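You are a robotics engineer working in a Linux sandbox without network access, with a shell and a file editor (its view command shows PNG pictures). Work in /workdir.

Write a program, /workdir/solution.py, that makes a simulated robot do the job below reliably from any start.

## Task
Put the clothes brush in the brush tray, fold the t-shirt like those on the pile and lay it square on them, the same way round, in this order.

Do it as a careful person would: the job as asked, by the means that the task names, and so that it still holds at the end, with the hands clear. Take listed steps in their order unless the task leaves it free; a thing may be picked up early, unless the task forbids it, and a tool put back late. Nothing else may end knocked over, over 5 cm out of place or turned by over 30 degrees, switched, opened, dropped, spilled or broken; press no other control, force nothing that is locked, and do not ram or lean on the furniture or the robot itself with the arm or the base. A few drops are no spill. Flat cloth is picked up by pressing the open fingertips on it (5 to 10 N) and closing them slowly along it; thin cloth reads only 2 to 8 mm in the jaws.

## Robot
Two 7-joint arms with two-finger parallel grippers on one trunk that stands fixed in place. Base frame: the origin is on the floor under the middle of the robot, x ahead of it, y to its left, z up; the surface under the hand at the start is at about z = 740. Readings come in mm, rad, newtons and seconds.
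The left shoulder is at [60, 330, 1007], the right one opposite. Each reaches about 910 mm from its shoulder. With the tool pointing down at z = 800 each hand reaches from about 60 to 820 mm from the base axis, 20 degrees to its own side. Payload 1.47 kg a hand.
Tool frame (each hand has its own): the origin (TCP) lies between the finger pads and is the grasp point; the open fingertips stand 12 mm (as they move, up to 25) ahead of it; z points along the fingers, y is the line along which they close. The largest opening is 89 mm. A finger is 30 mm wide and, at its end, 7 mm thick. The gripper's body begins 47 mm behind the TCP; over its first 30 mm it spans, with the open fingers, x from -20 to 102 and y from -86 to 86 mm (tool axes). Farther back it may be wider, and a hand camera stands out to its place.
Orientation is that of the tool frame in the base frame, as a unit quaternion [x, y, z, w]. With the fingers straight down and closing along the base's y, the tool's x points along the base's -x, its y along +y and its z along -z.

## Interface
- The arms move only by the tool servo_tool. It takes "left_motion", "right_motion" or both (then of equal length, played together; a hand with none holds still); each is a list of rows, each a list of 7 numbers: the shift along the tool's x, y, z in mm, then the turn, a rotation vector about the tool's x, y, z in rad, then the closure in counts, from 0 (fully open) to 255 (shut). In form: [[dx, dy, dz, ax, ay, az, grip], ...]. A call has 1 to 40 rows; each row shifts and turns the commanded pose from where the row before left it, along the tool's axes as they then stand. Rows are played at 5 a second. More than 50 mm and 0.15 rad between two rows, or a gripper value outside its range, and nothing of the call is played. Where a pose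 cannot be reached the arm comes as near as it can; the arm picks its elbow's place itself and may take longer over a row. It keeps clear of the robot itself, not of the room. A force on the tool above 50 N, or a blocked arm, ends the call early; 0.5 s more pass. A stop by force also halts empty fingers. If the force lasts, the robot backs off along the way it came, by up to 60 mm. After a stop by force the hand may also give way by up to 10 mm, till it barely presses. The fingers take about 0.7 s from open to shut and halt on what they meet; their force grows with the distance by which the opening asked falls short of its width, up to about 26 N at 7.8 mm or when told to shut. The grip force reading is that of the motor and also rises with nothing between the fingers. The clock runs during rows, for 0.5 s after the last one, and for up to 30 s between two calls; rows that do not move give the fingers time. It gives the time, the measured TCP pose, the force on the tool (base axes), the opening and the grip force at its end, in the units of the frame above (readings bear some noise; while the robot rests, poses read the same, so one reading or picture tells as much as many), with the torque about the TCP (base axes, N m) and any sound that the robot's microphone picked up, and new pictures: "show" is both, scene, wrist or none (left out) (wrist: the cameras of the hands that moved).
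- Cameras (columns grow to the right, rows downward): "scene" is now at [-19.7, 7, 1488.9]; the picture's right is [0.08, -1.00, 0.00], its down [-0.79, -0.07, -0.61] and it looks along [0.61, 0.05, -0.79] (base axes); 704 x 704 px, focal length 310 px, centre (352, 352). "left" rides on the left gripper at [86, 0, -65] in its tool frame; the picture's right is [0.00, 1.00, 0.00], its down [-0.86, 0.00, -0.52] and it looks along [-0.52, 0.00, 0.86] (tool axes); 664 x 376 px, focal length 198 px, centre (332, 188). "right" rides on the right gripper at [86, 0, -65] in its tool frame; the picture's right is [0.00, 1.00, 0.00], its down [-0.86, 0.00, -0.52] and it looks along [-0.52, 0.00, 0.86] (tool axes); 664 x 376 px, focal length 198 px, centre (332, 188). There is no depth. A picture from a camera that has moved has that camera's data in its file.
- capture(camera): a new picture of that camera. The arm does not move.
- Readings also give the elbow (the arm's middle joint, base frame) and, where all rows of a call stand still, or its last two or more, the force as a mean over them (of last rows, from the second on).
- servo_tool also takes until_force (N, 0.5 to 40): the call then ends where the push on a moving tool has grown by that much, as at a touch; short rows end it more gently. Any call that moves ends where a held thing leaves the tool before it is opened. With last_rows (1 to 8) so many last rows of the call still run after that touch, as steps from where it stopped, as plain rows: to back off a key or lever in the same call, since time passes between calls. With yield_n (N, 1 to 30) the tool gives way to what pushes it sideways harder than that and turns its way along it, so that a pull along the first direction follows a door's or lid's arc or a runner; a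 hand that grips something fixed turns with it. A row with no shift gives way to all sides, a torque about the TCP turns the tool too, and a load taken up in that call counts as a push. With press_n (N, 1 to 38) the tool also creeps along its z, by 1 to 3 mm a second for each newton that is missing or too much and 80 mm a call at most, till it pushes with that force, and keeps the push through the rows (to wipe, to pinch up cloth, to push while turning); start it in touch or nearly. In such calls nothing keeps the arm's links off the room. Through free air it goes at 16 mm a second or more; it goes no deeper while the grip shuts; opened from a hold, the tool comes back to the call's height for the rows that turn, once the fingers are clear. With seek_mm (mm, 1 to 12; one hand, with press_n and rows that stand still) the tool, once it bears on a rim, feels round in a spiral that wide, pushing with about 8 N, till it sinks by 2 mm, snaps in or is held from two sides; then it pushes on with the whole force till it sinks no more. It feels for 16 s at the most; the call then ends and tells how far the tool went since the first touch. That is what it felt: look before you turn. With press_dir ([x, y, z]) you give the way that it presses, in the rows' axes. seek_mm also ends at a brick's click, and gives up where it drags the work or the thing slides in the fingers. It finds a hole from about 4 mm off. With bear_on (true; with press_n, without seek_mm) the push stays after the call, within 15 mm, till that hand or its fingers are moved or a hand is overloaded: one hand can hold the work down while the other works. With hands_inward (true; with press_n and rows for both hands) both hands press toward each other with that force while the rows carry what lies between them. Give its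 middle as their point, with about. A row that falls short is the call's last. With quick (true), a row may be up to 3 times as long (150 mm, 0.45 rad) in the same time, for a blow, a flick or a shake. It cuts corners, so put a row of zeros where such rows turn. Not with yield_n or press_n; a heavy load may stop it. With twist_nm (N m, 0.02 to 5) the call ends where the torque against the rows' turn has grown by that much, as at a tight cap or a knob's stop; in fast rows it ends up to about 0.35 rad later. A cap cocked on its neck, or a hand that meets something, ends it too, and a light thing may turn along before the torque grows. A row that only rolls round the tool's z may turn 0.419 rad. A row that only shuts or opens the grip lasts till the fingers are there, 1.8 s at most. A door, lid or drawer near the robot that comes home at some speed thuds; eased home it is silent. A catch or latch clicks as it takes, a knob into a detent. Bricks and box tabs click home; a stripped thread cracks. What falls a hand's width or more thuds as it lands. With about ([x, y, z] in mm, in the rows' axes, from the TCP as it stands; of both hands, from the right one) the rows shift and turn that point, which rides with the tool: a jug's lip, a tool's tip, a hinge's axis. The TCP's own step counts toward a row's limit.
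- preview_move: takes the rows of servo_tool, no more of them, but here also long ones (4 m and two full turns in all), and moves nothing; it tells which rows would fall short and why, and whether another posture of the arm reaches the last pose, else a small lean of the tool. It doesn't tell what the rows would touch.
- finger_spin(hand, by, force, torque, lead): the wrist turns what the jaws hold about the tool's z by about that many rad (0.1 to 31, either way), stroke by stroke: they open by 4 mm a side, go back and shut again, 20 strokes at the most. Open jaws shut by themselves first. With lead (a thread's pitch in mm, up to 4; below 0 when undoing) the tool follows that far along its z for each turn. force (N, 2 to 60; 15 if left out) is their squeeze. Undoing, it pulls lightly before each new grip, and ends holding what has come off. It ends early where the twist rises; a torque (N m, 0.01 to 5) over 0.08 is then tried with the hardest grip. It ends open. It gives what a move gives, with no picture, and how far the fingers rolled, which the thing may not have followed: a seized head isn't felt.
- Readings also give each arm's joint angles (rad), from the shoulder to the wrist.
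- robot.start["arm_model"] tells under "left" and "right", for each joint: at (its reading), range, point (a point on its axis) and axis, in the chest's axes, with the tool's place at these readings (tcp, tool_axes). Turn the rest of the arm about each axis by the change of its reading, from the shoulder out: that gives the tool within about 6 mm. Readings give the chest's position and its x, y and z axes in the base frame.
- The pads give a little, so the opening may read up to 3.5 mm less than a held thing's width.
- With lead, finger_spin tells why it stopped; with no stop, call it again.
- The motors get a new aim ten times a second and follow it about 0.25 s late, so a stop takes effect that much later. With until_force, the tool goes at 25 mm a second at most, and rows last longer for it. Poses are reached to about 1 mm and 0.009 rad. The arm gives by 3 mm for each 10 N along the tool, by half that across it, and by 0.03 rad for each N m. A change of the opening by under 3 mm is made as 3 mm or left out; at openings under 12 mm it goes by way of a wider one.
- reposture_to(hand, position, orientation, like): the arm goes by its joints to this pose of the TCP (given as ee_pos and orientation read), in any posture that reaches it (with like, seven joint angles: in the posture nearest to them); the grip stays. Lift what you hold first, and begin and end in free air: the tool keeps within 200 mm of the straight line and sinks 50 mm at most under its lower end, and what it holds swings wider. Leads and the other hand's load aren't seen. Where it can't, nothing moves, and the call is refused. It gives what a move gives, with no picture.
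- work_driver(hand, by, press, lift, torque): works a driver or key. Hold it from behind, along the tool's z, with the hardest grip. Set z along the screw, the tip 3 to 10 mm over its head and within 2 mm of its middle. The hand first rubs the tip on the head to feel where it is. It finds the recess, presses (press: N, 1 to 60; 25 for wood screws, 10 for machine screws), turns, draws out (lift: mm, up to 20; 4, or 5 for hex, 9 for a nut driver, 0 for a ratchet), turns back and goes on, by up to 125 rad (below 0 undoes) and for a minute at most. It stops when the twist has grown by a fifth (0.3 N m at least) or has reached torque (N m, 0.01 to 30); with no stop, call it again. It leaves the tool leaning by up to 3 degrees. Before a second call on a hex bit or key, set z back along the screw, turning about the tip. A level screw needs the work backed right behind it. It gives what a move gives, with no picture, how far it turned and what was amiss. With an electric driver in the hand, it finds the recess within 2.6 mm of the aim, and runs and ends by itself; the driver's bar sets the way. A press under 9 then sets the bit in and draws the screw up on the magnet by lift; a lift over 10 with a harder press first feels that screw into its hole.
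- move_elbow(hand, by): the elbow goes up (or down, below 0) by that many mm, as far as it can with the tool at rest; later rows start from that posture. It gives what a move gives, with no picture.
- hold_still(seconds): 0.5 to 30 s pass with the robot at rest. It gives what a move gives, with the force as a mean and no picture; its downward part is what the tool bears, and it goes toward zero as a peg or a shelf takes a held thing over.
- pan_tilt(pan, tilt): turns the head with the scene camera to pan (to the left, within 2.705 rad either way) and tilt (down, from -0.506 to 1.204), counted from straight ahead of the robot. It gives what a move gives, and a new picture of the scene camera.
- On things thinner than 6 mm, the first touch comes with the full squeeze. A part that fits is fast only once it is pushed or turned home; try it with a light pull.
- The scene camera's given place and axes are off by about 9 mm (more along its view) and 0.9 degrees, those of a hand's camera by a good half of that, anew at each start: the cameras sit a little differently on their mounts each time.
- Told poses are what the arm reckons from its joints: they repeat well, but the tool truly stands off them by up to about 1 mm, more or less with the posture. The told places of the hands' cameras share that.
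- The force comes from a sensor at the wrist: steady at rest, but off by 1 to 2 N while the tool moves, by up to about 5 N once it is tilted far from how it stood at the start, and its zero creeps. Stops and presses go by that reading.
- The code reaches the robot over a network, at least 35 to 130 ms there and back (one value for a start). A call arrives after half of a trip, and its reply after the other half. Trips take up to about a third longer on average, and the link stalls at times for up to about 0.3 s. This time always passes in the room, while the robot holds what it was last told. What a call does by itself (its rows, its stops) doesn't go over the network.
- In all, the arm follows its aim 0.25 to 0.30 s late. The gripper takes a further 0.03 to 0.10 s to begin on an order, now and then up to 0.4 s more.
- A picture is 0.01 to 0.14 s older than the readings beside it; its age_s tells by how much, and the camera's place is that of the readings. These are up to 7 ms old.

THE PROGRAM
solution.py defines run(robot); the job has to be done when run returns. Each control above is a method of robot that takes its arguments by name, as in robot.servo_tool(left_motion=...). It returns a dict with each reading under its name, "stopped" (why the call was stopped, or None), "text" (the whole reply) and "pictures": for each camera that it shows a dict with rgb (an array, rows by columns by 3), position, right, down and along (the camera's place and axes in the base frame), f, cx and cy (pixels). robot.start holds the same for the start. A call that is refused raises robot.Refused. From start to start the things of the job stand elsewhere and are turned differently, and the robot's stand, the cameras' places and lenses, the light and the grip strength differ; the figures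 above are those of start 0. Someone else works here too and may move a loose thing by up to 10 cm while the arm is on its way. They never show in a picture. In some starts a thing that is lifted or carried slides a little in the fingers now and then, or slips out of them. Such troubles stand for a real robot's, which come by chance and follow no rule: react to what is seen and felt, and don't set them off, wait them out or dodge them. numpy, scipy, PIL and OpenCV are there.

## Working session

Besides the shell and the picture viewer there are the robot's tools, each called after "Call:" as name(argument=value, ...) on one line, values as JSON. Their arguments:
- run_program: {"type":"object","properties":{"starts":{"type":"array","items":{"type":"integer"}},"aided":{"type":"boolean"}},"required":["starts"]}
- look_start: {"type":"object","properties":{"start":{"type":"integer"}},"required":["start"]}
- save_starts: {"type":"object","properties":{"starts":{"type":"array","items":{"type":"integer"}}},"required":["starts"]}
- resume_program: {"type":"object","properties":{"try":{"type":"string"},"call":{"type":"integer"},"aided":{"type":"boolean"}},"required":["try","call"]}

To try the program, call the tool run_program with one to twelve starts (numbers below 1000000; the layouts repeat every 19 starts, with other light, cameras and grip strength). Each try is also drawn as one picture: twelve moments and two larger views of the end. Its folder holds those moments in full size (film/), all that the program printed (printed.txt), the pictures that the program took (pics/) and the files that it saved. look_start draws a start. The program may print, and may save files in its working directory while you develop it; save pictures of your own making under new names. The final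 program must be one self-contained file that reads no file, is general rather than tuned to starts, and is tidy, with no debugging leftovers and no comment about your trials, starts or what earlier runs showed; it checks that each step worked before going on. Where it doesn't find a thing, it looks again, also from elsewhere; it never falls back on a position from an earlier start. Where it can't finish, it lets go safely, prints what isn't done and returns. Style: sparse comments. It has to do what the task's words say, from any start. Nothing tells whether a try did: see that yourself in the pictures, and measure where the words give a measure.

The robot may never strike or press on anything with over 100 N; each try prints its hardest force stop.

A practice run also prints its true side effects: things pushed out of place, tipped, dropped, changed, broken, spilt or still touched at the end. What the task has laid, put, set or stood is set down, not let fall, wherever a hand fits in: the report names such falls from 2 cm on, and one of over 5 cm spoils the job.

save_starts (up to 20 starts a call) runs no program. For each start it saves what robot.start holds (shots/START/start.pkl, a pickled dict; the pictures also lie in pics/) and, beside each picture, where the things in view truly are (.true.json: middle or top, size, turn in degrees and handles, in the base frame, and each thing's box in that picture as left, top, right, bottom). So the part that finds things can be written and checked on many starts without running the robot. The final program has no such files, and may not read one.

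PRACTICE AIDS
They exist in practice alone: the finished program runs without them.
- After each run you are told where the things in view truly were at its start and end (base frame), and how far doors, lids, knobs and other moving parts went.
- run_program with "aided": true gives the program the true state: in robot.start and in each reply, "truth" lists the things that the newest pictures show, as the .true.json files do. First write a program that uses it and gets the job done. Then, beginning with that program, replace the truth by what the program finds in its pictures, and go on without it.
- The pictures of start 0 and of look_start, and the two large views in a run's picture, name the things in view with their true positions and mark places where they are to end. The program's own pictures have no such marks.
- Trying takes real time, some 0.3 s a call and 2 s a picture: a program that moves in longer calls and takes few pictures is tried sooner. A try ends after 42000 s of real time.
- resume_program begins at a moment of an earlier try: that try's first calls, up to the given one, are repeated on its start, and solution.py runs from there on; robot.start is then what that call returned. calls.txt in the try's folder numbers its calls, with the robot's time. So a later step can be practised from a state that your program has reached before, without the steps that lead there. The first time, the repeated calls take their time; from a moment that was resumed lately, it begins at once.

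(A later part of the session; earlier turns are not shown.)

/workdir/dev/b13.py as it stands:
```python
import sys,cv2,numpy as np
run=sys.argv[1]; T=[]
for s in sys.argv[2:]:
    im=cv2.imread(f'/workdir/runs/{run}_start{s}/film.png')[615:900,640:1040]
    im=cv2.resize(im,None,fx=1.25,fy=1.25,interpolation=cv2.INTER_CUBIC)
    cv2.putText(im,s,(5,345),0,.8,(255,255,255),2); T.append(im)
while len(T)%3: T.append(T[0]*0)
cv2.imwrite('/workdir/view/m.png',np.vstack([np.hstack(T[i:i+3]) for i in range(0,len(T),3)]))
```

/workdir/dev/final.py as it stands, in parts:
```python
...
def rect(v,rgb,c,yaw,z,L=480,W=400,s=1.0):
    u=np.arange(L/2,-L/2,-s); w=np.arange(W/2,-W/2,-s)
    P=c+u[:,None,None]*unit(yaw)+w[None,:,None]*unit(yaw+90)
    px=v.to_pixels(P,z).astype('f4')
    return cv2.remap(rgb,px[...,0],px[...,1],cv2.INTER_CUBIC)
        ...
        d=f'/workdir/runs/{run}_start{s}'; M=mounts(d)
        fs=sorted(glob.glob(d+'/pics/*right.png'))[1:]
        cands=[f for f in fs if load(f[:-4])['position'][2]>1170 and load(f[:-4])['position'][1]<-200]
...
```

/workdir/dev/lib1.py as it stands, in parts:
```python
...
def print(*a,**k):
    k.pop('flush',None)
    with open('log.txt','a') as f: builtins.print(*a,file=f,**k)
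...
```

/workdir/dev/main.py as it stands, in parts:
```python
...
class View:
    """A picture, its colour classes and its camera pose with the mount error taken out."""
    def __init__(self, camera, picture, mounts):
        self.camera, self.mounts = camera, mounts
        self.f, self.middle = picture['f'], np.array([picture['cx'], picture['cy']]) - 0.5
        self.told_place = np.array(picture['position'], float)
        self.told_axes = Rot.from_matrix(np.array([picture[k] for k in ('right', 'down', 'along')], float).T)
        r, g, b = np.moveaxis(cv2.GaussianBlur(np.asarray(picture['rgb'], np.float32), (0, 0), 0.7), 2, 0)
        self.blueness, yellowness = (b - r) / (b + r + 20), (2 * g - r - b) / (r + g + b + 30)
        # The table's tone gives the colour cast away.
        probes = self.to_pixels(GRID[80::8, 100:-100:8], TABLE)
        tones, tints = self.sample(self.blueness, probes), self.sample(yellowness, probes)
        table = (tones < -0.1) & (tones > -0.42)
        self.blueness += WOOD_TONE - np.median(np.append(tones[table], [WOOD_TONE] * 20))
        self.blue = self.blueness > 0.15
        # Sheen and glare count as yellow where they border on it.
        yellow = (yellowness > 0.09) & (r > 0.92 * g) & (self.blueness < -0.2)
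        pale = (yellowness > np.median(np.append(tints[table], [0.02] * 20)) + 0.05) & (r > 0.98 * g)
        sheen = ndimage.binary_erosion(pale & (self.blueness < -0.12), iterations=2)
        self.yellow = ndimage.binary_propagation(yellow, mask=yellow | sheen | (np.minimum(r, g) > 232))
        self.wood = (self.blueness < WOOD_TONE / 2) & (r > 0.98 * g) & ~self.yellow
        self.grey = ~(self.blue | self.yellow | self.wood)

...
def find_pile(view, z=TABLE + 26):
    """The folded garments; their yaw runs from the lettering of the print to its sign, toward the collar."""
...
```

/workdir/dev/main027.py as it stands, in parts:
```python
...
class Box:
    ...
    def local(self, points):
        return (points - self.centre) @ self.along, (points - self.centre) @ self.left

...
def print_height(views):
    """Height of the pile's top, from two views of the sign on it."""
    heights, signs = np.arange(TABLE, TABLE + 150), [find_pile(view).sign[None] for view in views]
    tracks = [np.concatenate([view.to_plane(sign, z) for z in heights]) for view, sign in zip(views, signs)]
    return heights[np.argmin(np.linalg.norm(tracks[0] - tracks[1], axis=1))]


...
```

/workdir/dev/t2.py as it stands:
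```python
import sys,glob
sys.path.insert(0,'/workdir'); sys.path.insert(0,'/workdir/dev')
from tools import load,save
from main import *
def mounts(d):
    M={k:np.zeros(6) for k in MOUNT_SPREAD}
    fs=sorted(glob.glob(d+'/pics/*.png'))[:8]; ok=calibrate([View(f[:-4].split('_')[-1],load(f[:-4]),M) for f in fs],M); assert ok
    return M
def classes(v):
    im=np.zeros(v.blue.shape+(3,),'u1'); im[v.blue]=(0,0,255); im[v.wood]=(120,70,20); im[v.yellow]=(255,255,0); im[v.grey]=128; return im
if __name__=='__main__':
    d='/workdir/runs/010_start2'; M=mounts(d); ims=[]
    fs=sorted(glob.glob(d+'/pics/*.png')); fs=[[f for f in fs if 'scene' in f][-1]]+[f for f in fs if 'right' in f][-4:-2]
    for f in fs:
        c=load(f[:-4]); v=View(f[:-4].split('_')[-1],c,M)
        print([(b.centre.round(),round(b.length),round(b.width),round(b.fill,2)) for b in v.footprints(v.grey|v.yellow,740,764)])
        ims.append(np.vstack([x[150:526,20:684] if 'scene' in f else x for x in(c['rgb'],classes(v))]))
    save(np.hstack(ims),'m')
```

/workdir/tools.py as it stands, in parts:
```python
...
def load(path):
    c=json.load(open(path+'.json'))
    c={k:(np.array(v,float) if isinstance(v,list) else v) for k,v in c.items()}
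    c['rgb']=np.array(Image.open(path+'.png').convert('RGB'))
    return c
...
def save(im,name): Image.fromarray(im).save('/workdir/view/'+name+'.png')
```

Call:
run_program(starts=[248,249,250,251,252,253,254,255,256,257,258,259], aided=false)

```text
start 248: the program ran to its end; ended at 276 s after 161 calls; force stops 0; side effects: none; picture: runs/027_start248/film.png
truly, at the start (base frame, mm): clothes brush middle [485.0, 525.0, 756.0], turned 12.0 degrees; brush tray top [700.0, -373.0, 744.0], turned -84.0 degrees; blue t-shirt middle [565.0, 120.0, 742.0], its own corners (two of the hem, then the upper outer ends) [[198.0, -129.0, 742.0], [198.0, 369.0, 742.0], [748.0, 482.0, 741.0], [747.0, -242.0, 741.0]], the middle of its top edge [878.0, 120.0, 742.0], 100% lying open; folded blue t-shirt middle [390.0, -369.0, 769.0], turned -89.0 degrees; folded blue t-shirt middle [396.0, -365.0, 749.0], turned -92.0 degrees
truly, at the end (base frame, mm): clothes brush middle [701.0, -373.0, 760.0], turned -84.0 degrees; brush tray top [700.0, -373.0, 744.0], turned -84.0 degrees; blue t-shirt middle [376.0, -369.0, 794.0], its own corners (two of the hem, then the upper outer ends) [[497.0, -274.0, 786.0], [484.0, -431.0, 788.0], [449.0, -353.0, 786.0], [477.0, -372.0, 796.0]], the middle of its top edge [574.0, -369.0, 781.0], 30% lying open; folded blue t-shirt middle [390.0, -369.0, 769.0], turned -89.0 degrees; folded blue t-shirt middle [396.0, -365.0, 749.0], turned -92.0 degrees
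Edges beyond those of the pile (collar, fold, left, right): 5, 8, 4, -4 mm
Over the size of the pile (mean length, width): 6, -1 mm; sticking out: 6 mm
Done: the brush is in the tray and the folded shirt lies on the pile.

start 249: the program ran to its end; ended at 290 s after 173 calls; force stops 0; side effects: none; picture: runs/027_start249/film.png
truly, at the start (base frame, mm): clothes brush middle [437.0, 474.0, 756.0], turned 0.0 degrees; brush tray top [742.0, -330.0, 744.0], turned -100.0 degrees; blue t-shirt middle [565.0, 170.0, 742.0], its own corners (two of the hem, then the upper outer ends) [[198.0, -79.0, 742.0], [198.0, 419.0, 742.0], [748.0, 532.0, 741.0], [747.0, -192.0, 741.0]], the middle of its top edge [878.0, 170.0, 742.0], 100% lying open; folded blue t-shirt middle [393.0, -332.0, 769.0], turned -87.0 degrees; folded blue t-shirt middle [397.0, -325.0, 749.0], turned -90.0 degrees
truly, at the end (base frame, mm): clothes brush middle [746.0, -331.0, 760.0], turned -100.0 degrees; brush tray top [742.0, -330.0, 744.0], turned -100.0 degrees; blue t-shirt middle [378.0, -335.0, 792.0], its own corners (two of the hem, then the upper outer ends) [[492.0, -231.0, 781.0], [506.0, -396.0, 784.0], [454.0, -297.0, 786.0], [482.0, -348.0, 787.0]], the middle of its top edge [575.0, -346.0, 782.0], 31% lying open; folded blue t-shirt middle [393.0, -332.0, 769.0], turned -87.0 degrees; folded blue t-shirt middle [397.0, -325.0, 749.0], turned -90.0 degrees
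Edges beyond those of the pile (collar, fold, left, right): 17, 9, 7, 9 mm
Over the size of the pile (mean length, width): 5, 18 mm; sticking out: 13 mm
Done: the brush is in the tray and the folded shirt lies on the pile.

start 250: the program ran to its end; ended at 263 s after 157 calls; force stops 0; side effects: none; picture: runs/027_start250/film.png
truly, at the start (base frame, mm): clothes brush middle [351.0, 616.0, 756.0], turned 147.0 degrees; brush tray top [742.0, -282.0, 744.0], turned -53.0 degrees; blue t-shirt middle [565.0, 220.0, 742.0], its own corners (two of the hem, then the upper outer ends) [[198.0, -29.0, 742.0], [198.0, 469.0, 742.0], [748.0, 582.0, 741.0], [747.0, -142.0, 741.0]], the middle of its top edge [878.0, 220.0, 742.0], 100% lying open; folded blue t-shirt middle [391.0, -272.0, 769.0], turned -89.0 degrees; folded blue t-shirt middle [397.0, -268.0, 749.0], turned -91.0 degrees
truly, at the end (base frame, mm): clothes brush middle [742.0, -280.0, 760.0], turned 127.0 degrees; brush tray top [742.0, -282.0, 744.0], turned -53.0 degrees; blue t-shirt middle [375.0, -274.0, 794.0], its own corners (two of the hem, then the upper outer ends) [[486.0, -215.0, 787.0], [492.0, -336.0, 783.0], [460.0, -237.0, 794.0], [474.0, -281.0, 802.0]], the middle of its top edge [570.0, -285.0, 781.0], 29% lying open; folded blue t-shirt middle [392.0, -272.0, 769.0], turned -89.0 degrees; folded blue t-shirt middle [397.0, -268.0, 749.0], turned -91.0 degrees
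Edges beyond those of the pile (collar, fold, left, right): 3, 7, -4, 3 mm
Over the size of the pile (mean length, width): 11, -0 mm; sticking out: 7 mm
Done: the brush is in the tray and the folded shirt lies on the pile.

start 251: the program ran to its end; ended at 266 s after 157 calls; force stops 0; side effects: none; picture: runs/027_start251/film.png
truly, at the start (base frame, mm): clothes brush middle [405.0, 485.0, 756.0], turned 151.0 degrees; brush tray top [740.0, -472.0, 744.0], turned -86.0 degrees; blue t-shirt middle [565.0, 70.0, 742.0], its own corners (two of the hem, then the upper outer ends) [[198.0, -179.0, 742.0], [198.0, 319.0, 742.0], [748.0, 432.0, 741.0], [747.0, -292.0, 741.0]], the middle of its top edge [878.0, 70.0, 742.0], 100% lying open; folded blue t-shirt middle [389.0, -421.0, 769.0], turned -90.0 degrees; folded blue t-shirt middle [394.0, -418.0, 749.0], turned -93.0 degrees
truly, at the end (base frame, mm): clothes brush middle [741.0, -472.0, 760.0], turned 95.0 degrees; brush tray top [740.0, -472.0, 744.0], turned -86.0 degrees; blue t-shirt middle [378.0, -424.0, 795.0], its own corners (two of the hem, then the upper outer ends) [[485.0, -366.0, 786.0], [495.0, -490.0, 791.0], [460.0, -434.0, 780.0], [483.0, -437.0, 802.0]], the middle of its top edge [578.0, -427.0, 778.0], 30% lying open; folded blue t-shirt middle [389.0, -421.0, 769.0], turned -90.0 degrees; folded blue t-shirt middle [394.0, -418.0, 749.0], turned -93.0 degrees
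Edges beyond those of the pile (collar, fold, left, right): 7, 3, -7, 7 mm
Over the size of the pile (mean length, width): 4, 1 mm; sticking out: 6 mm
Done: the brush is in the tray and the folded shirt lies on the pile.

start 252: the program ran to its end; ended at 262 s after 157 calls; force stops 0; side effects: none; picture: runs/027_start252/film.png
truly, at the start (base frame, mm): clothes brush middle [514.0, 483.0, 756.0], turned 21.0 degrees; brush tray top [689.0, -372.0, 744.0], turned -80.0 degrees; blue t-shirt middle [565.0, 170.0, 742.0], its own corners (two of the hem, then the upper outer ends) [[198.0, -79.0, 742.0], [198.0, 419.0, 742.0], [748.0, 532.0, 741.0], [747.0, -192.0, 741.0]], the middle of its top edge [878.0, 170.0, 742.0], 100% lying open; folded blue t-shirt middle [389.0, -340.0, 769.0], turned -89.0 degrees; folded blue t-shirt middle [395.0, -336.0, 749.0], turned -92.0 degrees
truly, at the end (base frame, mm): clothes brush middle [691.0, -371.0, 760.0], turned -80.0 degrees; brush tray top [689.0, -372.0, 744.0], turned -80.0 degrees; blue t-shirt middle [379.0, -344.0, 794.0], its own corners (two of the hem, then the upper outer ends) [[495.0, -276.0, 784.0], [491.0, -401.0, 784.0], [442.0, -348.0, 784.0], [477.0, -353.0, 791.0]], the middle of its top edge [564.0, -345.0, 785.0], 29% lying open; folded blue t-shirt middle [389.0, -340.0, 769.0], turned -89.0 degrees; folded blue t-shirt middle [395.0, -336.0, 749.0], turned -92.0 degrees
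Edges beyond those of the pile (collar, fold, left, right): 5, 1, -5, 2 mm
Over the size of the pile (mean length, width): 4, -2 mm; sticking out: 7 mm
Done: the brush is in the tray and the folded shirt lies on the pile.

start 253: the program ran to its end; ended at 298 s after 177 calls; force stops 0; side effects: none; picture: runs/027_start253/film.png
truly, at the start (base frame, mm): clothes brush middle [325.0, 409.0, 756.0], turned 2.0 degrees; brush tray top [760.0, -391.0, 744.0], turned -63.0 degrees; blue t-shirt middle [565.0, 120.0, 742.0], its own corners (two of the hem, then the upper outer ends) [[198.0, -129.0, 742.0], [198.0, 369.0, 742.0], [748.0, 482.0, 741.0], [747.0, -242.0, 741.0]], the middle of its top edge [878.0, 120.0, 742.0], 100% lying open; folded blue t-shirt middle [392.0, -375.0, 769.0], turned -89.0 degrees; folded blue t-shirt middle [397.0, -370.0, 749.0], turned -91.0 degrees
truly, at the end (base frame, mm): clothes brush middle [763.0, -390.0, 760.0], turned -64.0 degrees; brush tray top [760.0, -391.0, 744.0], turned -63.0 degrees; blue t-shirt middle [385.0, -376.0, 794.0], its own corners (two of the hem, then the upper outer ends) [[511.0, -280.0, 783.0], [512.0, -443.0, 788.0], [447.0, -358.0, 790.0], [481.0, -386.0, 793.0]], the middle of its top edge [572.0, -379.0, 781.0], 29% lying open; folded blue t-shirt middle [392.0, -375.0, 769.0], turned -89.0 degrees; folded blue t-shirt middle [397.0, -370.0, 749.0], turned -91.0 degrees
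Edges beyond those of the pile (collar, fold, left, right): 7, 1, -5, -2 mm
Over the size of the pile (mean length, width): 7, -5 mm; sticking out: 5 mm
Done: the brush is in the tray and the folded shirt lies on the pile.

start 254: the program ran to its end; ended at 284 s after 176 calls; force stops 0; side effects: none; picture: runs/027_start254/film.png
truly, at the start (base frame, mm): clothes brush middle [429.0, 494.0, 756.0], turned 49.0 degrees; brush tray top [687.0, -448.0, 744.0], turned -90.0 degrees; blue t-shirt middle [565.0, 70.0, 742.0], its own corners (two of the hem, then the upper outer ends) [[198.0, -179.0, 742.0], [198.0, 319.0, 742.0], [748.0, 432.0, 741.0], [747.0, -292.0, 741.0]], the middle of its top edge [878.0, 70.0, 742.0], 100% lying open; folded blue t-shirt middle [391.0, -422.0, 769.0], turned -89.0 degrees; folded blue t-shirt middle [397.0, -418.0, 749.0], turned -91.0 degrees
truly, at the end (base frame, mm): clothes brush middle [690.0, -449.0, 760.0], turned -90.0 degrees; brush tray top [687.0, -448.0, 744.0], turned -90.0 degrees; blue t-shirt middle [382.0, -426.0, 792.0], its own corners (two of the hem, then the upper outer ends) [[498.0, -328.0, 784.0], [501.0, -487.0, 791.0], [452.0, -404.0, 788.0], [484.0, -439.0, 796.0]], the middle of its top edge [568.0, -426.0, 781.0], 30% lying open; folded blue t-shirt middle [391.0, -422.0, 769.0], turned -89.0 degrees; folded blue t-shirt middle [397.0, -418.0, 749.0], turned -91.0 degrees; brush tray middle [687.0, -448.0, 752.0], turned -90.0 degrees
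Edges beyond those of the pile (collar, fold, left, right): 2, 2, 5, 9 mm
Over the size of the pile (mean length, width): -4, 15 mm; sticking out: 14 mm
Done: the brush is in the tray and the folded shirt lies on the pile.

start 255: the program ran to its end; ended at 263 s after 157 calls; force stops 0; side effects: none; picture: runs/027_start255/film.png
truly, at the start (base frame, mm): clothes brush middle [552.0, 560.0, 756.0], turned 1.0 degrees; brush tray top [772.0, -346.0, 744.0], turned -126.0 degrees; blue t-shirt middle [565.0, 170.0, 742.0], its own corners (two of the hem, then the upper outer ends) [[198.0, -79.0, 742.0], [198.0, 419.0, 742.0], [748.0, 532.0, 741.0], [747.0, -192.0, 741.0]], the middle of its top edge [878.0, 170.0, 742.0], 100% lying open; folded blue t-shirt middle [391.0, -322.0, 769.0], turned -89.0 degrees; folded blue t-shirt middle [397.0, -318.0, 749.0], turned -91.0 degrees
truly, at the end (base frame, mm): clothes brush middle [776.0, -347.0, 760.0], turned -126.0 degrees; brush tray top [772.0, -346.0, 744.0], turned -126.0 degrees; blue t-shirt middle [376.0, -324.0, 793.0], its own corners (two of the hem, then the upper outer ends) [[496.0, -265.0, 788.0], [497.0, -378.0, 781.0], [455.0, -303.0, 795.0], [472.0, -335.0, 797.0]], the middle of its top edge [569.0, -325.0, 781.0], 29% lying open; folded blue t-shirt middle [392.0, -322.0, 769.0], turned -89.0 degrees; folded blue t-shirt middle [397.0, -318.0, 749.0], turned -91.0 degrees
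Edges beyond those of the pile (collar, fold, left, right): 11, 6, -7, 0 mm
Over the size of the pile (mean length, width): 9, -7 mm; sticking out: 7 mm
Done: the brush is in the tray and the folded shirt lies on the pile.

start 256: the program ran to its end; ended at 261 s after 157 calls; force stops 0; side effects: none; picture: runs/027_start256/film.png
truly, at the start (base frame, mm): clothes brush middle [416.0, 485.0, 756.0], turned 19.0 degrees; brush tray top [732.0, -372.0, 744.0], turned -111.0 degrees; blue t-shirt middle [565.0, 170.0, 742.0], its own corners (two of the hem, then the upper outer ends) [[198.0, -79.0, 742.0], [198.0, 419.0, 742.0], [748.0, 532.0, 741.0], [747.0, -192.0, 741.0]], the middle of its top edge [878.0, 170.0, 742.0], 100% lying open; folded blue t-shirt middle [391.0, -322.0, 769.0], turned -89.0 degrees; folded blue t-shirt middle [397.0, -318.0, 749.0], turned -91.0 degrees
truly, at the end (base frame, mm): clothes brush middle [734.0, -373.0, 760.0], turned -110.0 degrees; brush tray top [732.0, -372.0, 744.0], turned -111.0 degrees; blue t-shirt middle [378.0, -323.0, 794.0], its own corners (two of the hem, then the upper outer ends) [[482.0, -273.0, 789.0], [479.0, -399.0, 797.0], [452.0, -315.0, 780.0], [483.0, -323.0, 787.0]], the middle of its top edge [575.0, -318.0, 778.0], 30% lying open; folded blue t-shirt middle [391.0, -322.0, 769.0], turned -89.0 degrees; folded blue t-shirt middle [397.0, -318.0, 749.0], turned -91.0 degrees
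Edges beyond those of the pile (collar, fold, left, right): 5, 5, -5, -4 mm
Over the size of the pile (mean length, width): 13, -7 mm; sticking out: 2 mm
Done: the brush is in the tray and the folded shirt lies on the pile.

start 257: the program ran to its end; ended at 255 s after 157 calls; force stops 0; side effects: none; picture: runs/027_start257/film.png
truly, at the start (base frame, mm): clothes brush middle [487.0, 500.0, 756.0], turned -23.0 degrees; brush tray top [684.0, -395.0, 744.0], turned -82.0 degrees; blue t-shirt middle [565.0, 120.0, 742.0], its own corners (two of the hem, then the upper outer ends) [[198.0, -129.0, 742.0], [198.0, 369.0, 742.0], [748.0, 482.0, 741.0], [747.0, -242.0, 741.0]], the middle of its top edge [878.0, 120.0, 742.0], 100% lying open; folded blue t-shirt middle [391.0, -372.0, 769.0], turned -89.0 degrees; folded blue t-shirt middle [397.0, -368.0, 749.0], turned -91.0 degrees
truly, at the end (base frame, mm): clothes brush middle [687.0, -395.0, 760.0], turned -83.0 degrees; brush tray top [684.0, -395.0, 744.0], turned -82.0 degrees; blue t-shirt middle [381.0, -372.0, 795.0], its own corners (two of the hem, then the upper outer ends) [[489.0, -309.0, 786.0], [502.0, -439.0, 791.0], [468.0, -370.0, 783.0], [485.0, -387.0, 808.0]], the middle of its top edge [575.0, -365.0, 781.0], 30% lying open; folded blue t-shirt middle [391.0, -372.0, 769.0], turned -89.0 degrees; folded blue t-shirt middle [397.0, -368.0, 749.0], turned -91.0 degrees
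Edges beyond those of the pile (collar, fold, left, right): 10, 10, -1, -3 mm
Over the size of the pile (mean length, width): 14, -2 mm; sticking out: 6 mm
Done: the brush is in the tray and the folded shirt lies on the pile.

start 258: the program ran to its end; ended at 260 s after 157 calls; force stops 0; side effects: none; picture: runs/027_start258/film.png
truly, at the start (base frame, mm): clothes brush middle [540.0, 541.0, 756.0], turned -121.0 degrees; brush tray top [697.0, -428.0, 744.0], turned -75.0 degrees; blue t-shirt middle [565.0, 70.0, 742.0], its own corners (two of the hem, then the upper outer ends) [[198.0, -179.0, 742.0], [198.0, 319.0, 742.0], [748.0, 432.0, 741.0], [747.0, -292.0, 741.0]], the middle of its top edge [878.0, 70.0, 742.0], 100% lying open; folded blue t-shirt middle [391.0, -422.0, 769.0], turned -89.0 degrees; folded blue t-shirt middle [397.0, -418.0, 749.0], turned -91.0 degrees
truly, at the end (base frame, mm): clothes brush middle [699.0, -428.0, 760.0], turned 105.0 degrees; brush tray top [697.0, -428.0, 744.0], turned -75.0 degrees; blue t-shirt middle [383.0, -420.0, 793.0], its own corners (two of the hem, then the upper outer ends) [[502.0, -312.0, 788.0], [495.0, -486.0, 783.0], [472.0, -399.0, 782.0], [488.0, -428.0, 789.0]], the middle of its top edge [576.0, -419.0, 777.0], 30% lying open; folded blue t-shirt middle [391.0, -422.0, 769.0], turned -89.0 degrees; folded blue t-shirt middle [397.0, -418.0, 749.0], turned -91.0 degrees
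Edges beyond those of the pile (collar, fold, left, right): 6, 3, 9, -5 mm
Over the size of the pile (mean length, width): 5, 4 mm; sticking out: 6 mm
Done: the brush is in the tray and the folded shirt lies on the pile.

start 259: the program ran to its end; ended at 273 s after 157 calls; force stops 0; side effects: none; picture: runs/027_start259/film.png
truly, at the start (base frame, mm): clothes brush middle [476.0, 476.0, 756.0], turned -1.0 degrees; brush tray top [757.0, -384.0, 744.0], turned -75.0 degrees; blue t-shirt middle [565.0, 170.0, 742.0], its own corners (two of the hem, then the upper outer ends) [[198.0, -79.0, 742.0], [198.0, 419.0, 742.0], [748.0, 532.0, 741.0], [747.0, -192.0, 741.0]], the middle of its top edge [878.0, 170.0, 742.0], 100% lying open; folded blue t-shirt middle [391.0, -322.0, 769.0], turned -89.0 degrees; folded blue t-shirt middle [397.0, -318.0, 749.0], turned -91.0 degrees
truly, at the end (base frame, mm): clothes brush middle [760.0, -388.0, 760.0], turned -76.0 degrees; brush tray top [757.0, -384.0, 744.0], turned -75.0 degrees; blue t-shirt middle [374.0, -319.0, 792.0], its own corners (two of the hem, then the upper outer ends) [[497.0, -232.0, 791.0], [497.0, -395.0, 790.0], [474.0, -311.0, 784.0], [481.0, -315.0, 798.0]], the middle of its top edge [568.0, -317.0, 784.0], 30% lying open; folded blue t-shirt middle [391.0, -322.0, 769.0], turned -89.0 degrees; folded blue t-shirt middle [397.0, -318.0, 749.0], turned -91.0 degrees
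Edges beyond those of the pile (collar, fold, left, right): 11, 10, 13, -3 mm
Over the size of the pile (mean length, width): 4, 13 mm; sticking out: 10 mm
Done: the brush is in the tray and the folded shirt lies on the pile.
```

```bash
cd /workdir/dev; md5sum ../solution.py main.py; cat > b16.py <<'E'
"""b16.py RUN starts: laid shirt before and after the shoulder strokes"""
from final import *
run=sys.argv[1]; cols=[]
for s in sys.argv[2:]:
    d=f'/workdir/runs/{run}_start{s}'; M=mounts(d); fs=sorted(glob.glob(d+'/pics/*right.png'))[1:]
    cands=[f for f in fs if load(f[:-4])['position'][2]>1170 and load(f[:-4])['position'][1]<-200]
    p=find_pile(View('right',load(cands[1][:-4]),M),766); col=[]
    for f in (cands[2],cands[-1]):
        c=load(f[:-4]); im=rect(View('right',c,M),c['rgb'],p.centre,p.yaw,799,420,340,.85)
        im=np.clip((im.astype('f4')-im.mean())*1.4+128,0,255).astype('u1'); h,w=im.shape[:2]
        cv2.rectangle(im,(int(w/2-p.width/1.7),int(h/2-p.length/1.7)),(int(w/2+p.width/1.7),int(h/2+p.length/1.7)),(255,0,0),1); cv2.line(im,(w//2,0),(w//2,h),(255,255,0),1)
        cv2.putText(im,s+(' before' if not col else ' after'),(5,15),0,.5,(255,255,255),1); col.append(im)
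    cols.append(np.hstack(col))
save(np.vstack([np.hstack(cols[i:i+2]) for i in range(0,len(cols),2)]),'m')
E
python b16.py 027 248 249 250 251 252 253; cp ../view/m.png ../view/a.png; python b16.py 027 254 255 256 257 258 259; cp ../view/m.png ../view/b.png; cd ..; python dev/b13.py 027 248 249 250 251 252 253 254 255 256 257 258 259
```

```text
87203967b0c6ea3e9c421765ae625bea  ../solution.py
87203967b0c6ea3e9c421765ae625bea  main.py
```

View /workdir/view/a.png

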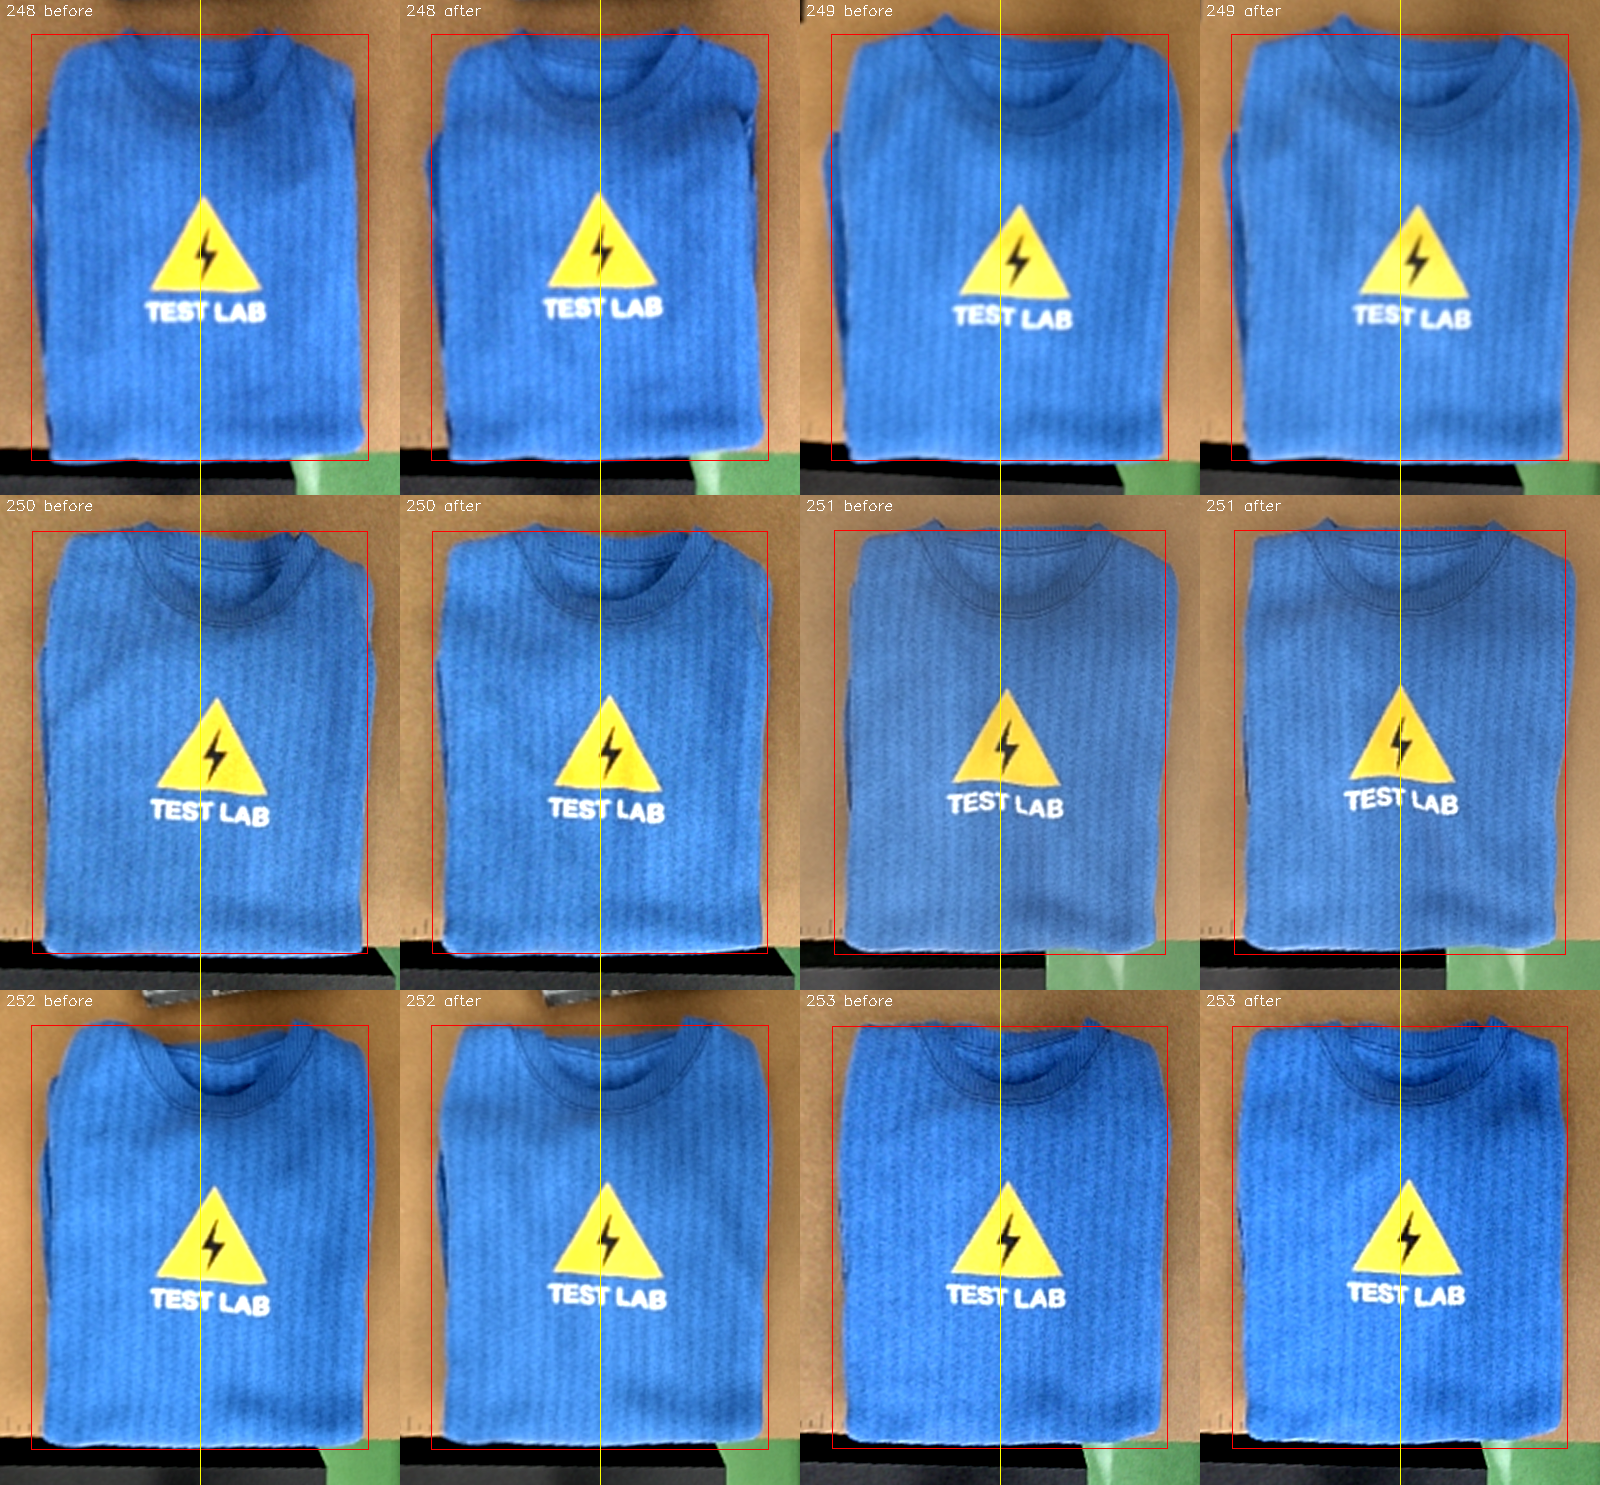

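View /workdir/view/b.png

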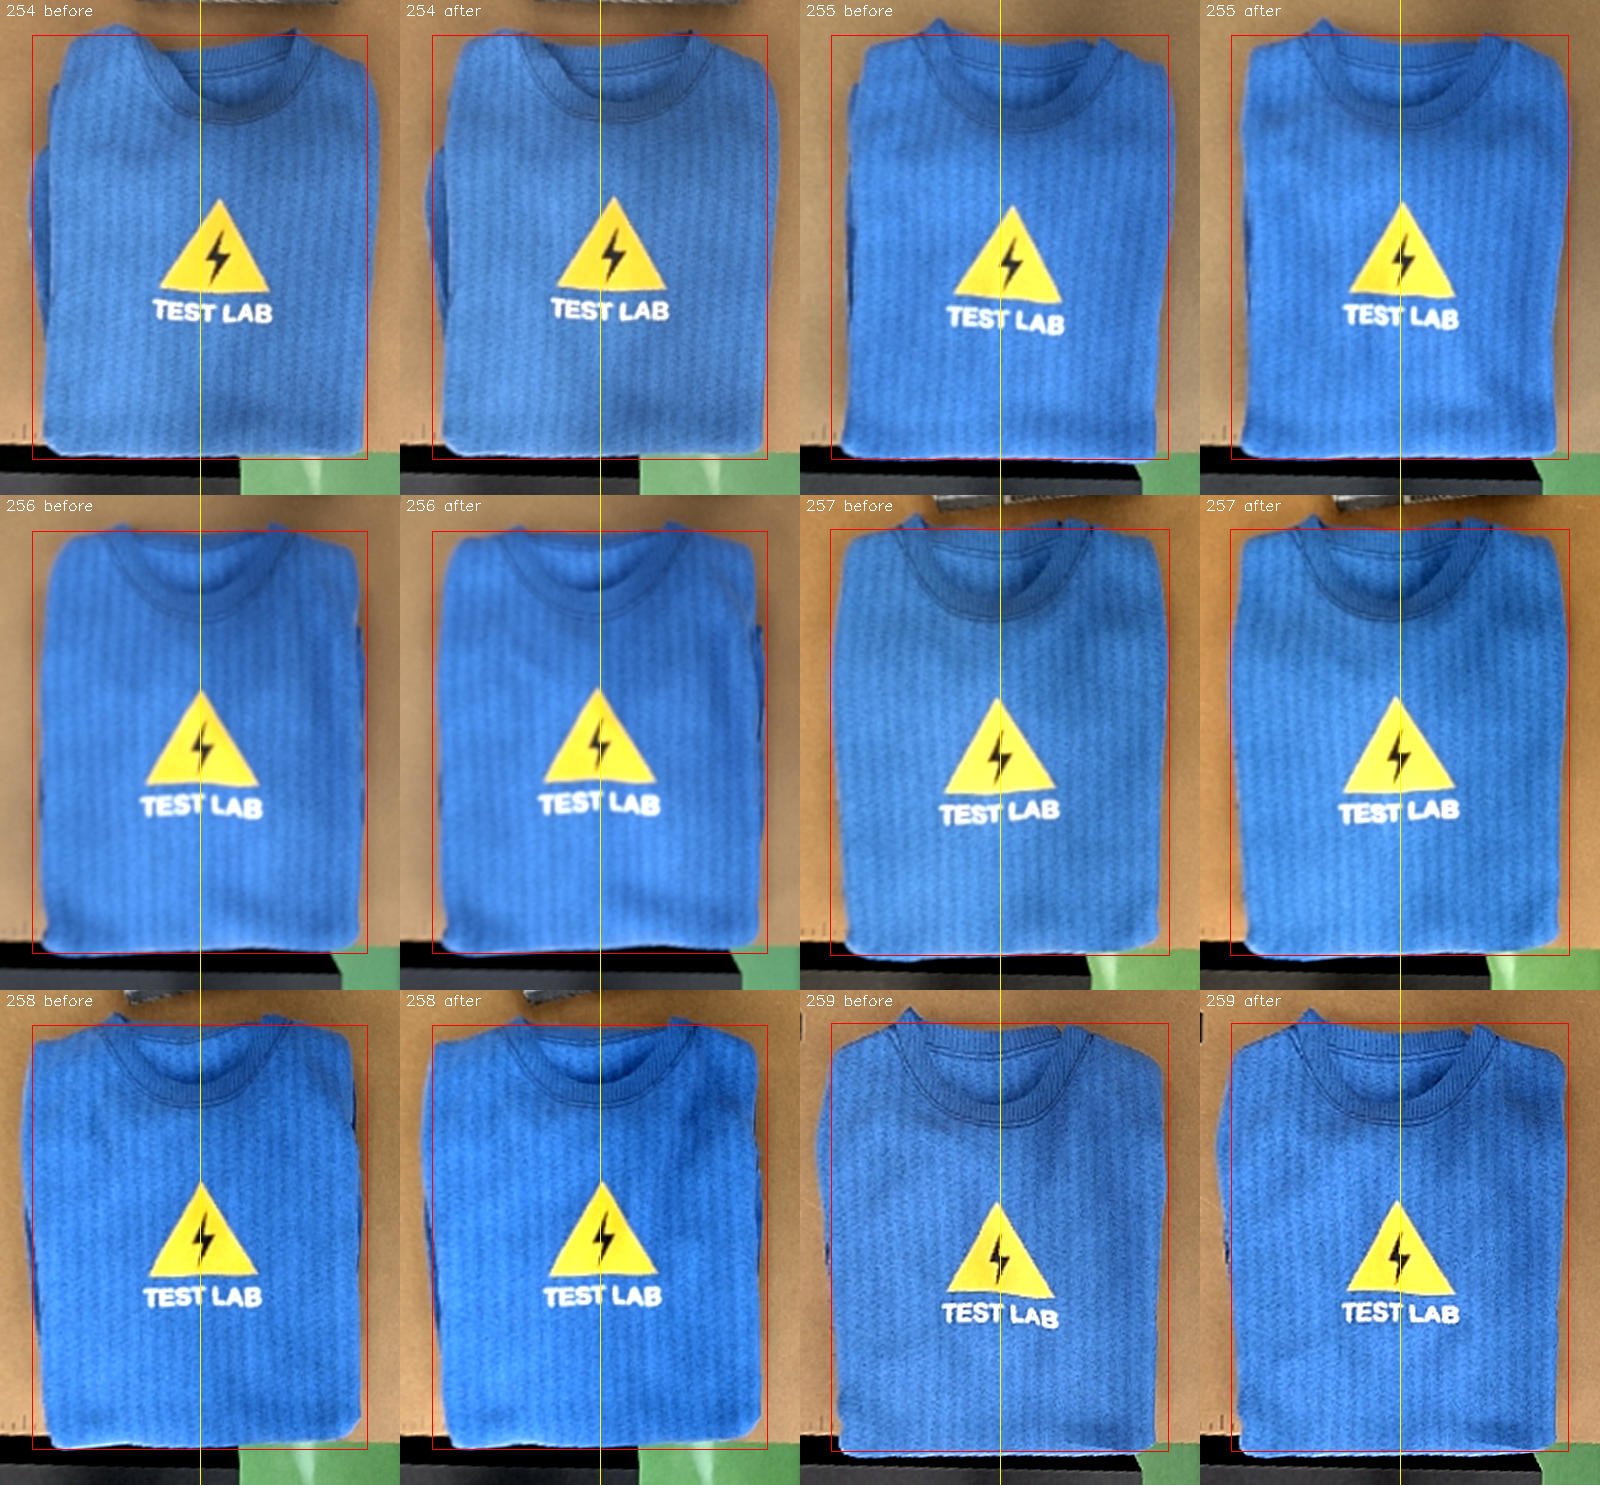

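View /workdir/view/m.png

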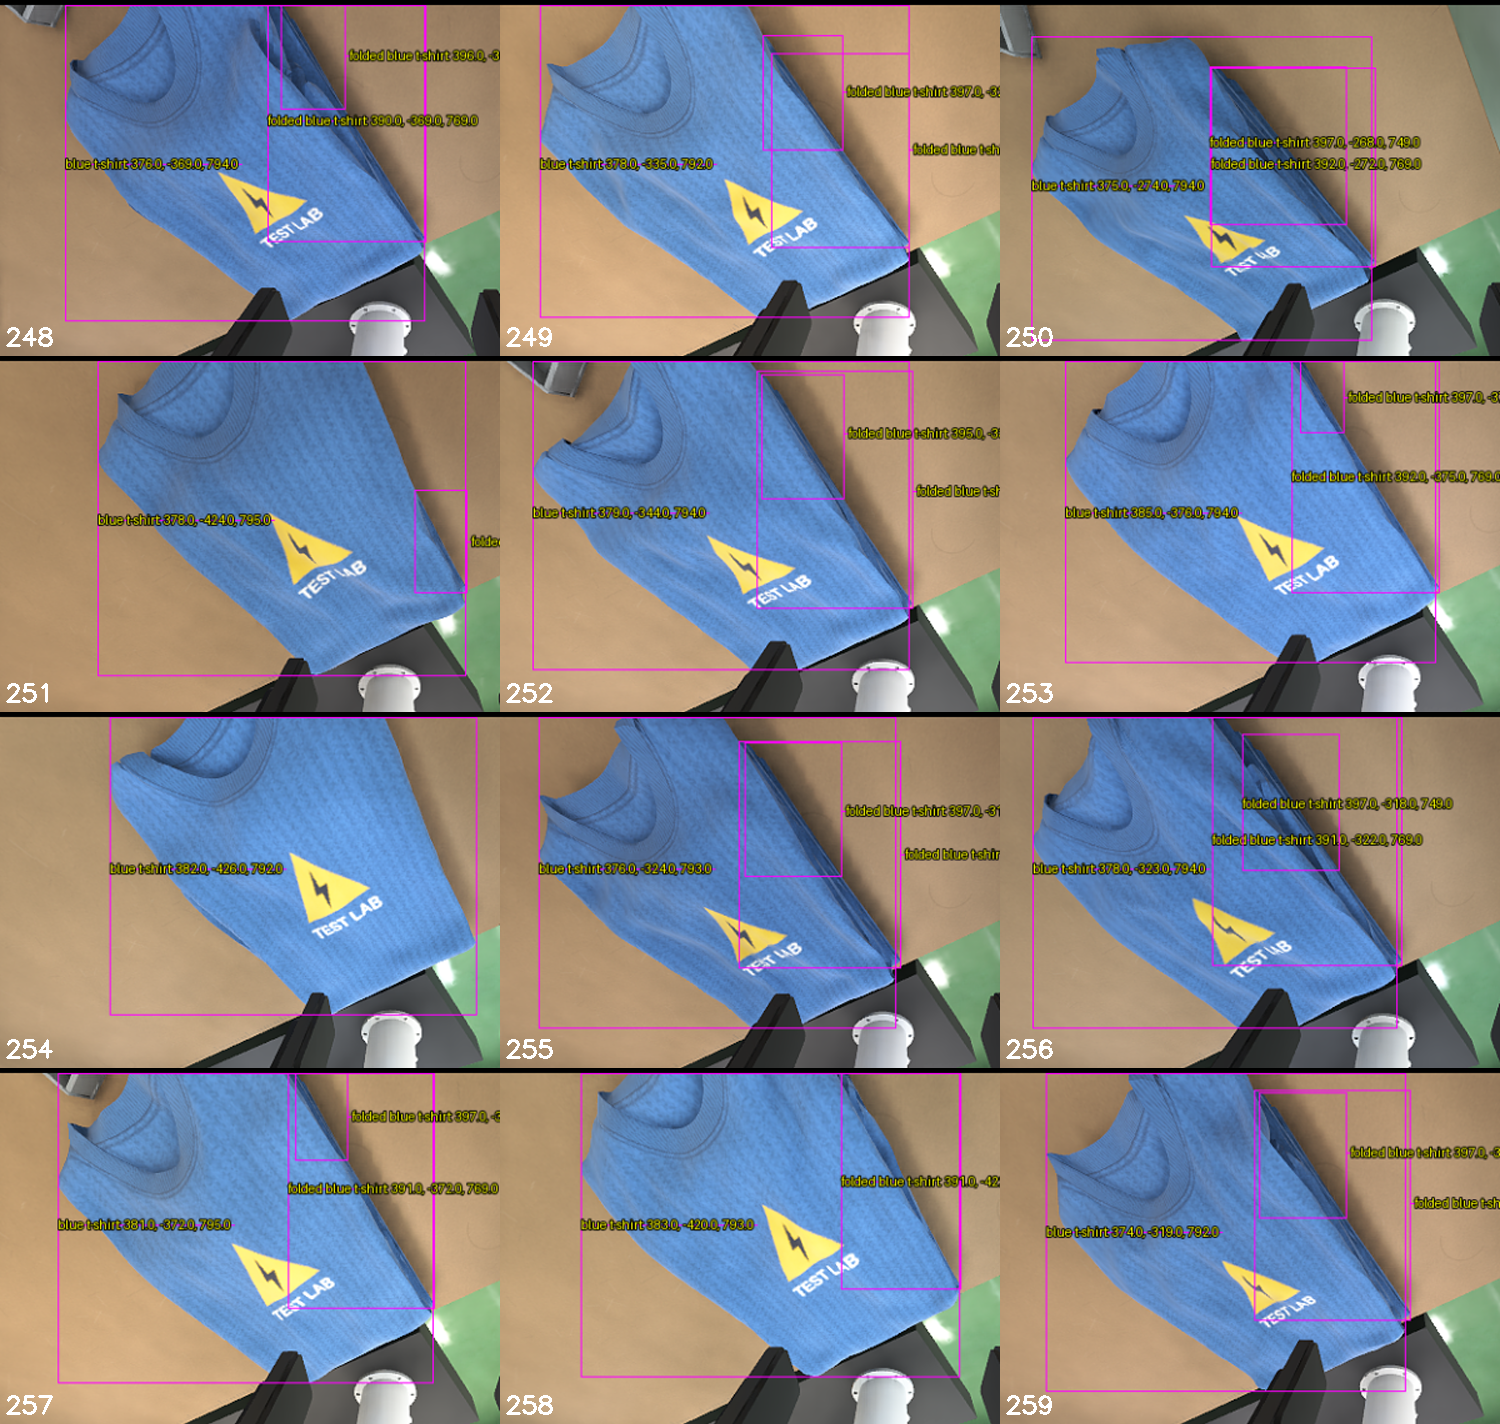

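```bash
cd /workdir/dev; tail -26 ../runs/027_start254/calls.txt | awk '{printf "%s:%s%s ", $1, $2, ($4=="capture"?"c":($4=="reposture_to"?"R":""))}'; echo
cat > b17.py <<'E'
from final import *
import pickle
E=pickle.load(open('ends.pkl','rb'))
for s in range(248,260):
    if str(s) in E: continue
    d=f'/workdir/runs/027_start{s}'; M=mounts(d); fs=sorted(glob.glob(d+'/pics/*right.png'))[1:]
    cands=[f for f in fs if load(f[:-4])['position'][2]>1170 and load(f[:-4])['position'][1]<-200]
    f=cands[1]; above=View('right',load(f[:-4]),M); sc=[g for g in sorted(glob.glob(d+'/pics/*scene.png')) if g<f][-1]
    E[str(s)]=dict(mounts=M,before=load(f[:-4]),after=load(cands[-1][:-4]),top=print_height([above,View('scene',load(sc[:-4]),M)]))
pickle.dump(E,open('ends.pkl','wb'))
for s,e in E.items():
    if int(s)<248 and s not in('212','225','231','233','240','246'): continue
    v0,v1=View('right',e['before'],e['mounts']),View('right',e['after'],e['mounts']); top=e['top']
    p=find_pile(v0,top-5); l=find_pile(v1,top+15); u,v=p.local(l.points); st=np.arange(-150,151,10); out=f'{s} top {top:.0f}'
    for side in(1,-1):
        ed=np.array([np.max(side*v[abs(u-k)<4]) for k in st]); ch=np.interp(st,[-140,145],[ed[:3].mean(),ed[-2:].max()]); b=ed-ch; k=b.argmax()
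        out+=f' | {"LR"[side<0]} fold {ch[0]:.0f} sh {ch[-1]:.0f} max {ed.max():.0f} bulge {b[k]:3.0f} at {st[k]:4d}'
    print(out)
E
python b17.py
```

```text
151:242.5 152:246.1 153:249.3 154:251.1 155:253.6 156:257.6 157:259.3R 158:261.1R 159:264.6 160:264.6c 161:267.7 162:269.2 163:270.6 164:271.6 165:273.6 166:273.7c 167:274.9 168:274.9c 169:277.4 170:278.3 171:278.4c 172:281.1 173:281.1c 174:281.2c 175:283.8 176:283.8c 
212 top 771 | L fold 139 sh 143 max 161 bulge  19 at   40 | R fold 138 sh 141 max 147 bulge   7 at    0
225 top 769 | L fold 135 sh 132 max 155 bulge  22 at   50 | R fold 137 sh 150 max 154 bulge   7 at   50
231 top 771 | L fold 134 sh 138 max 154 bulge  17 at   40 | R fold 143 sh 134 max 145 bulge   6 at    0
233 top 772 | L fold 137 sh 130 max 142 bulge   9 at   90 | R fold 137 sh 140 max 154 bulge  15 at   40
240 top 772 | L fold 134 sh 128 max 150 bulge  20 at   50 | R fold 138 sh 148 max 152 bulge   5 at   70
246 top 772 | L fold 136 sh 129 max 139 bulge   7 at   50 | R fold 132 sh 154 max 155 bulge   6 at  -60
248 top 771 | L fold 135 sh 136 max 152 bulge  17 at   70 | R fold 138 sh 136 max 141 bulge   3 at -150
249 top 772 | L fold 136 sh 138 max 155 bulge  18 at   60 | R fold 140 sh 151 max 156 bulge   8 at   80
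250 top 771 | L fold 137 sh 135 max 144 bulge   9 at   50 | R fold 139 sh 147 max 149 bulge   3 at  120
251 top 770 | L fold 136 sh 132 max 138 bulge   5 at  100 | R fold 134 sh 152 max 152 bulge   4 at   80
252 top 771 | L fold 137 sh 135 max 142 bulge   6 at   30 | R fold 141 sh 143 max 149 bulge   6 at  100
253 top 771 | L fold 135 sh 136 max 143 bulge   8 at   60 | R fold 140 sh 137 max 145 bulge   7 at   60
254 top 771 | L fold 137 sh 131 max 153 bulge  20 at   40 | R fold 141 sh 149 max 156 bulge   9 at   60
255 top 770 | L fold 134 sh 136 max 141 bulge   5 at   90 | R fold 134 sh 142 max 148 bulge   7 at   60
256 top 771 | L fold 137 sh 135 max 142 bulge   7 at   30 | R fold 138 sh 133 max 143 bulge   8 at   80
257 top 771 | L fold 137 sh 139 max 149 bulge  11 at   20 | R fold 138 sh 139 max 146 bulge   7 at   70
258 top 772 | L fold 139 sh 151 max 156 bulge   8 at   80 | R fold 137 sh 136 max 141 bulge   4 at   30
259 top 771 | L fold 142 sh 151 max 162 bulge  13 at   70 | R fold 135 sh 143 max 144 bulge   4 at   40
```

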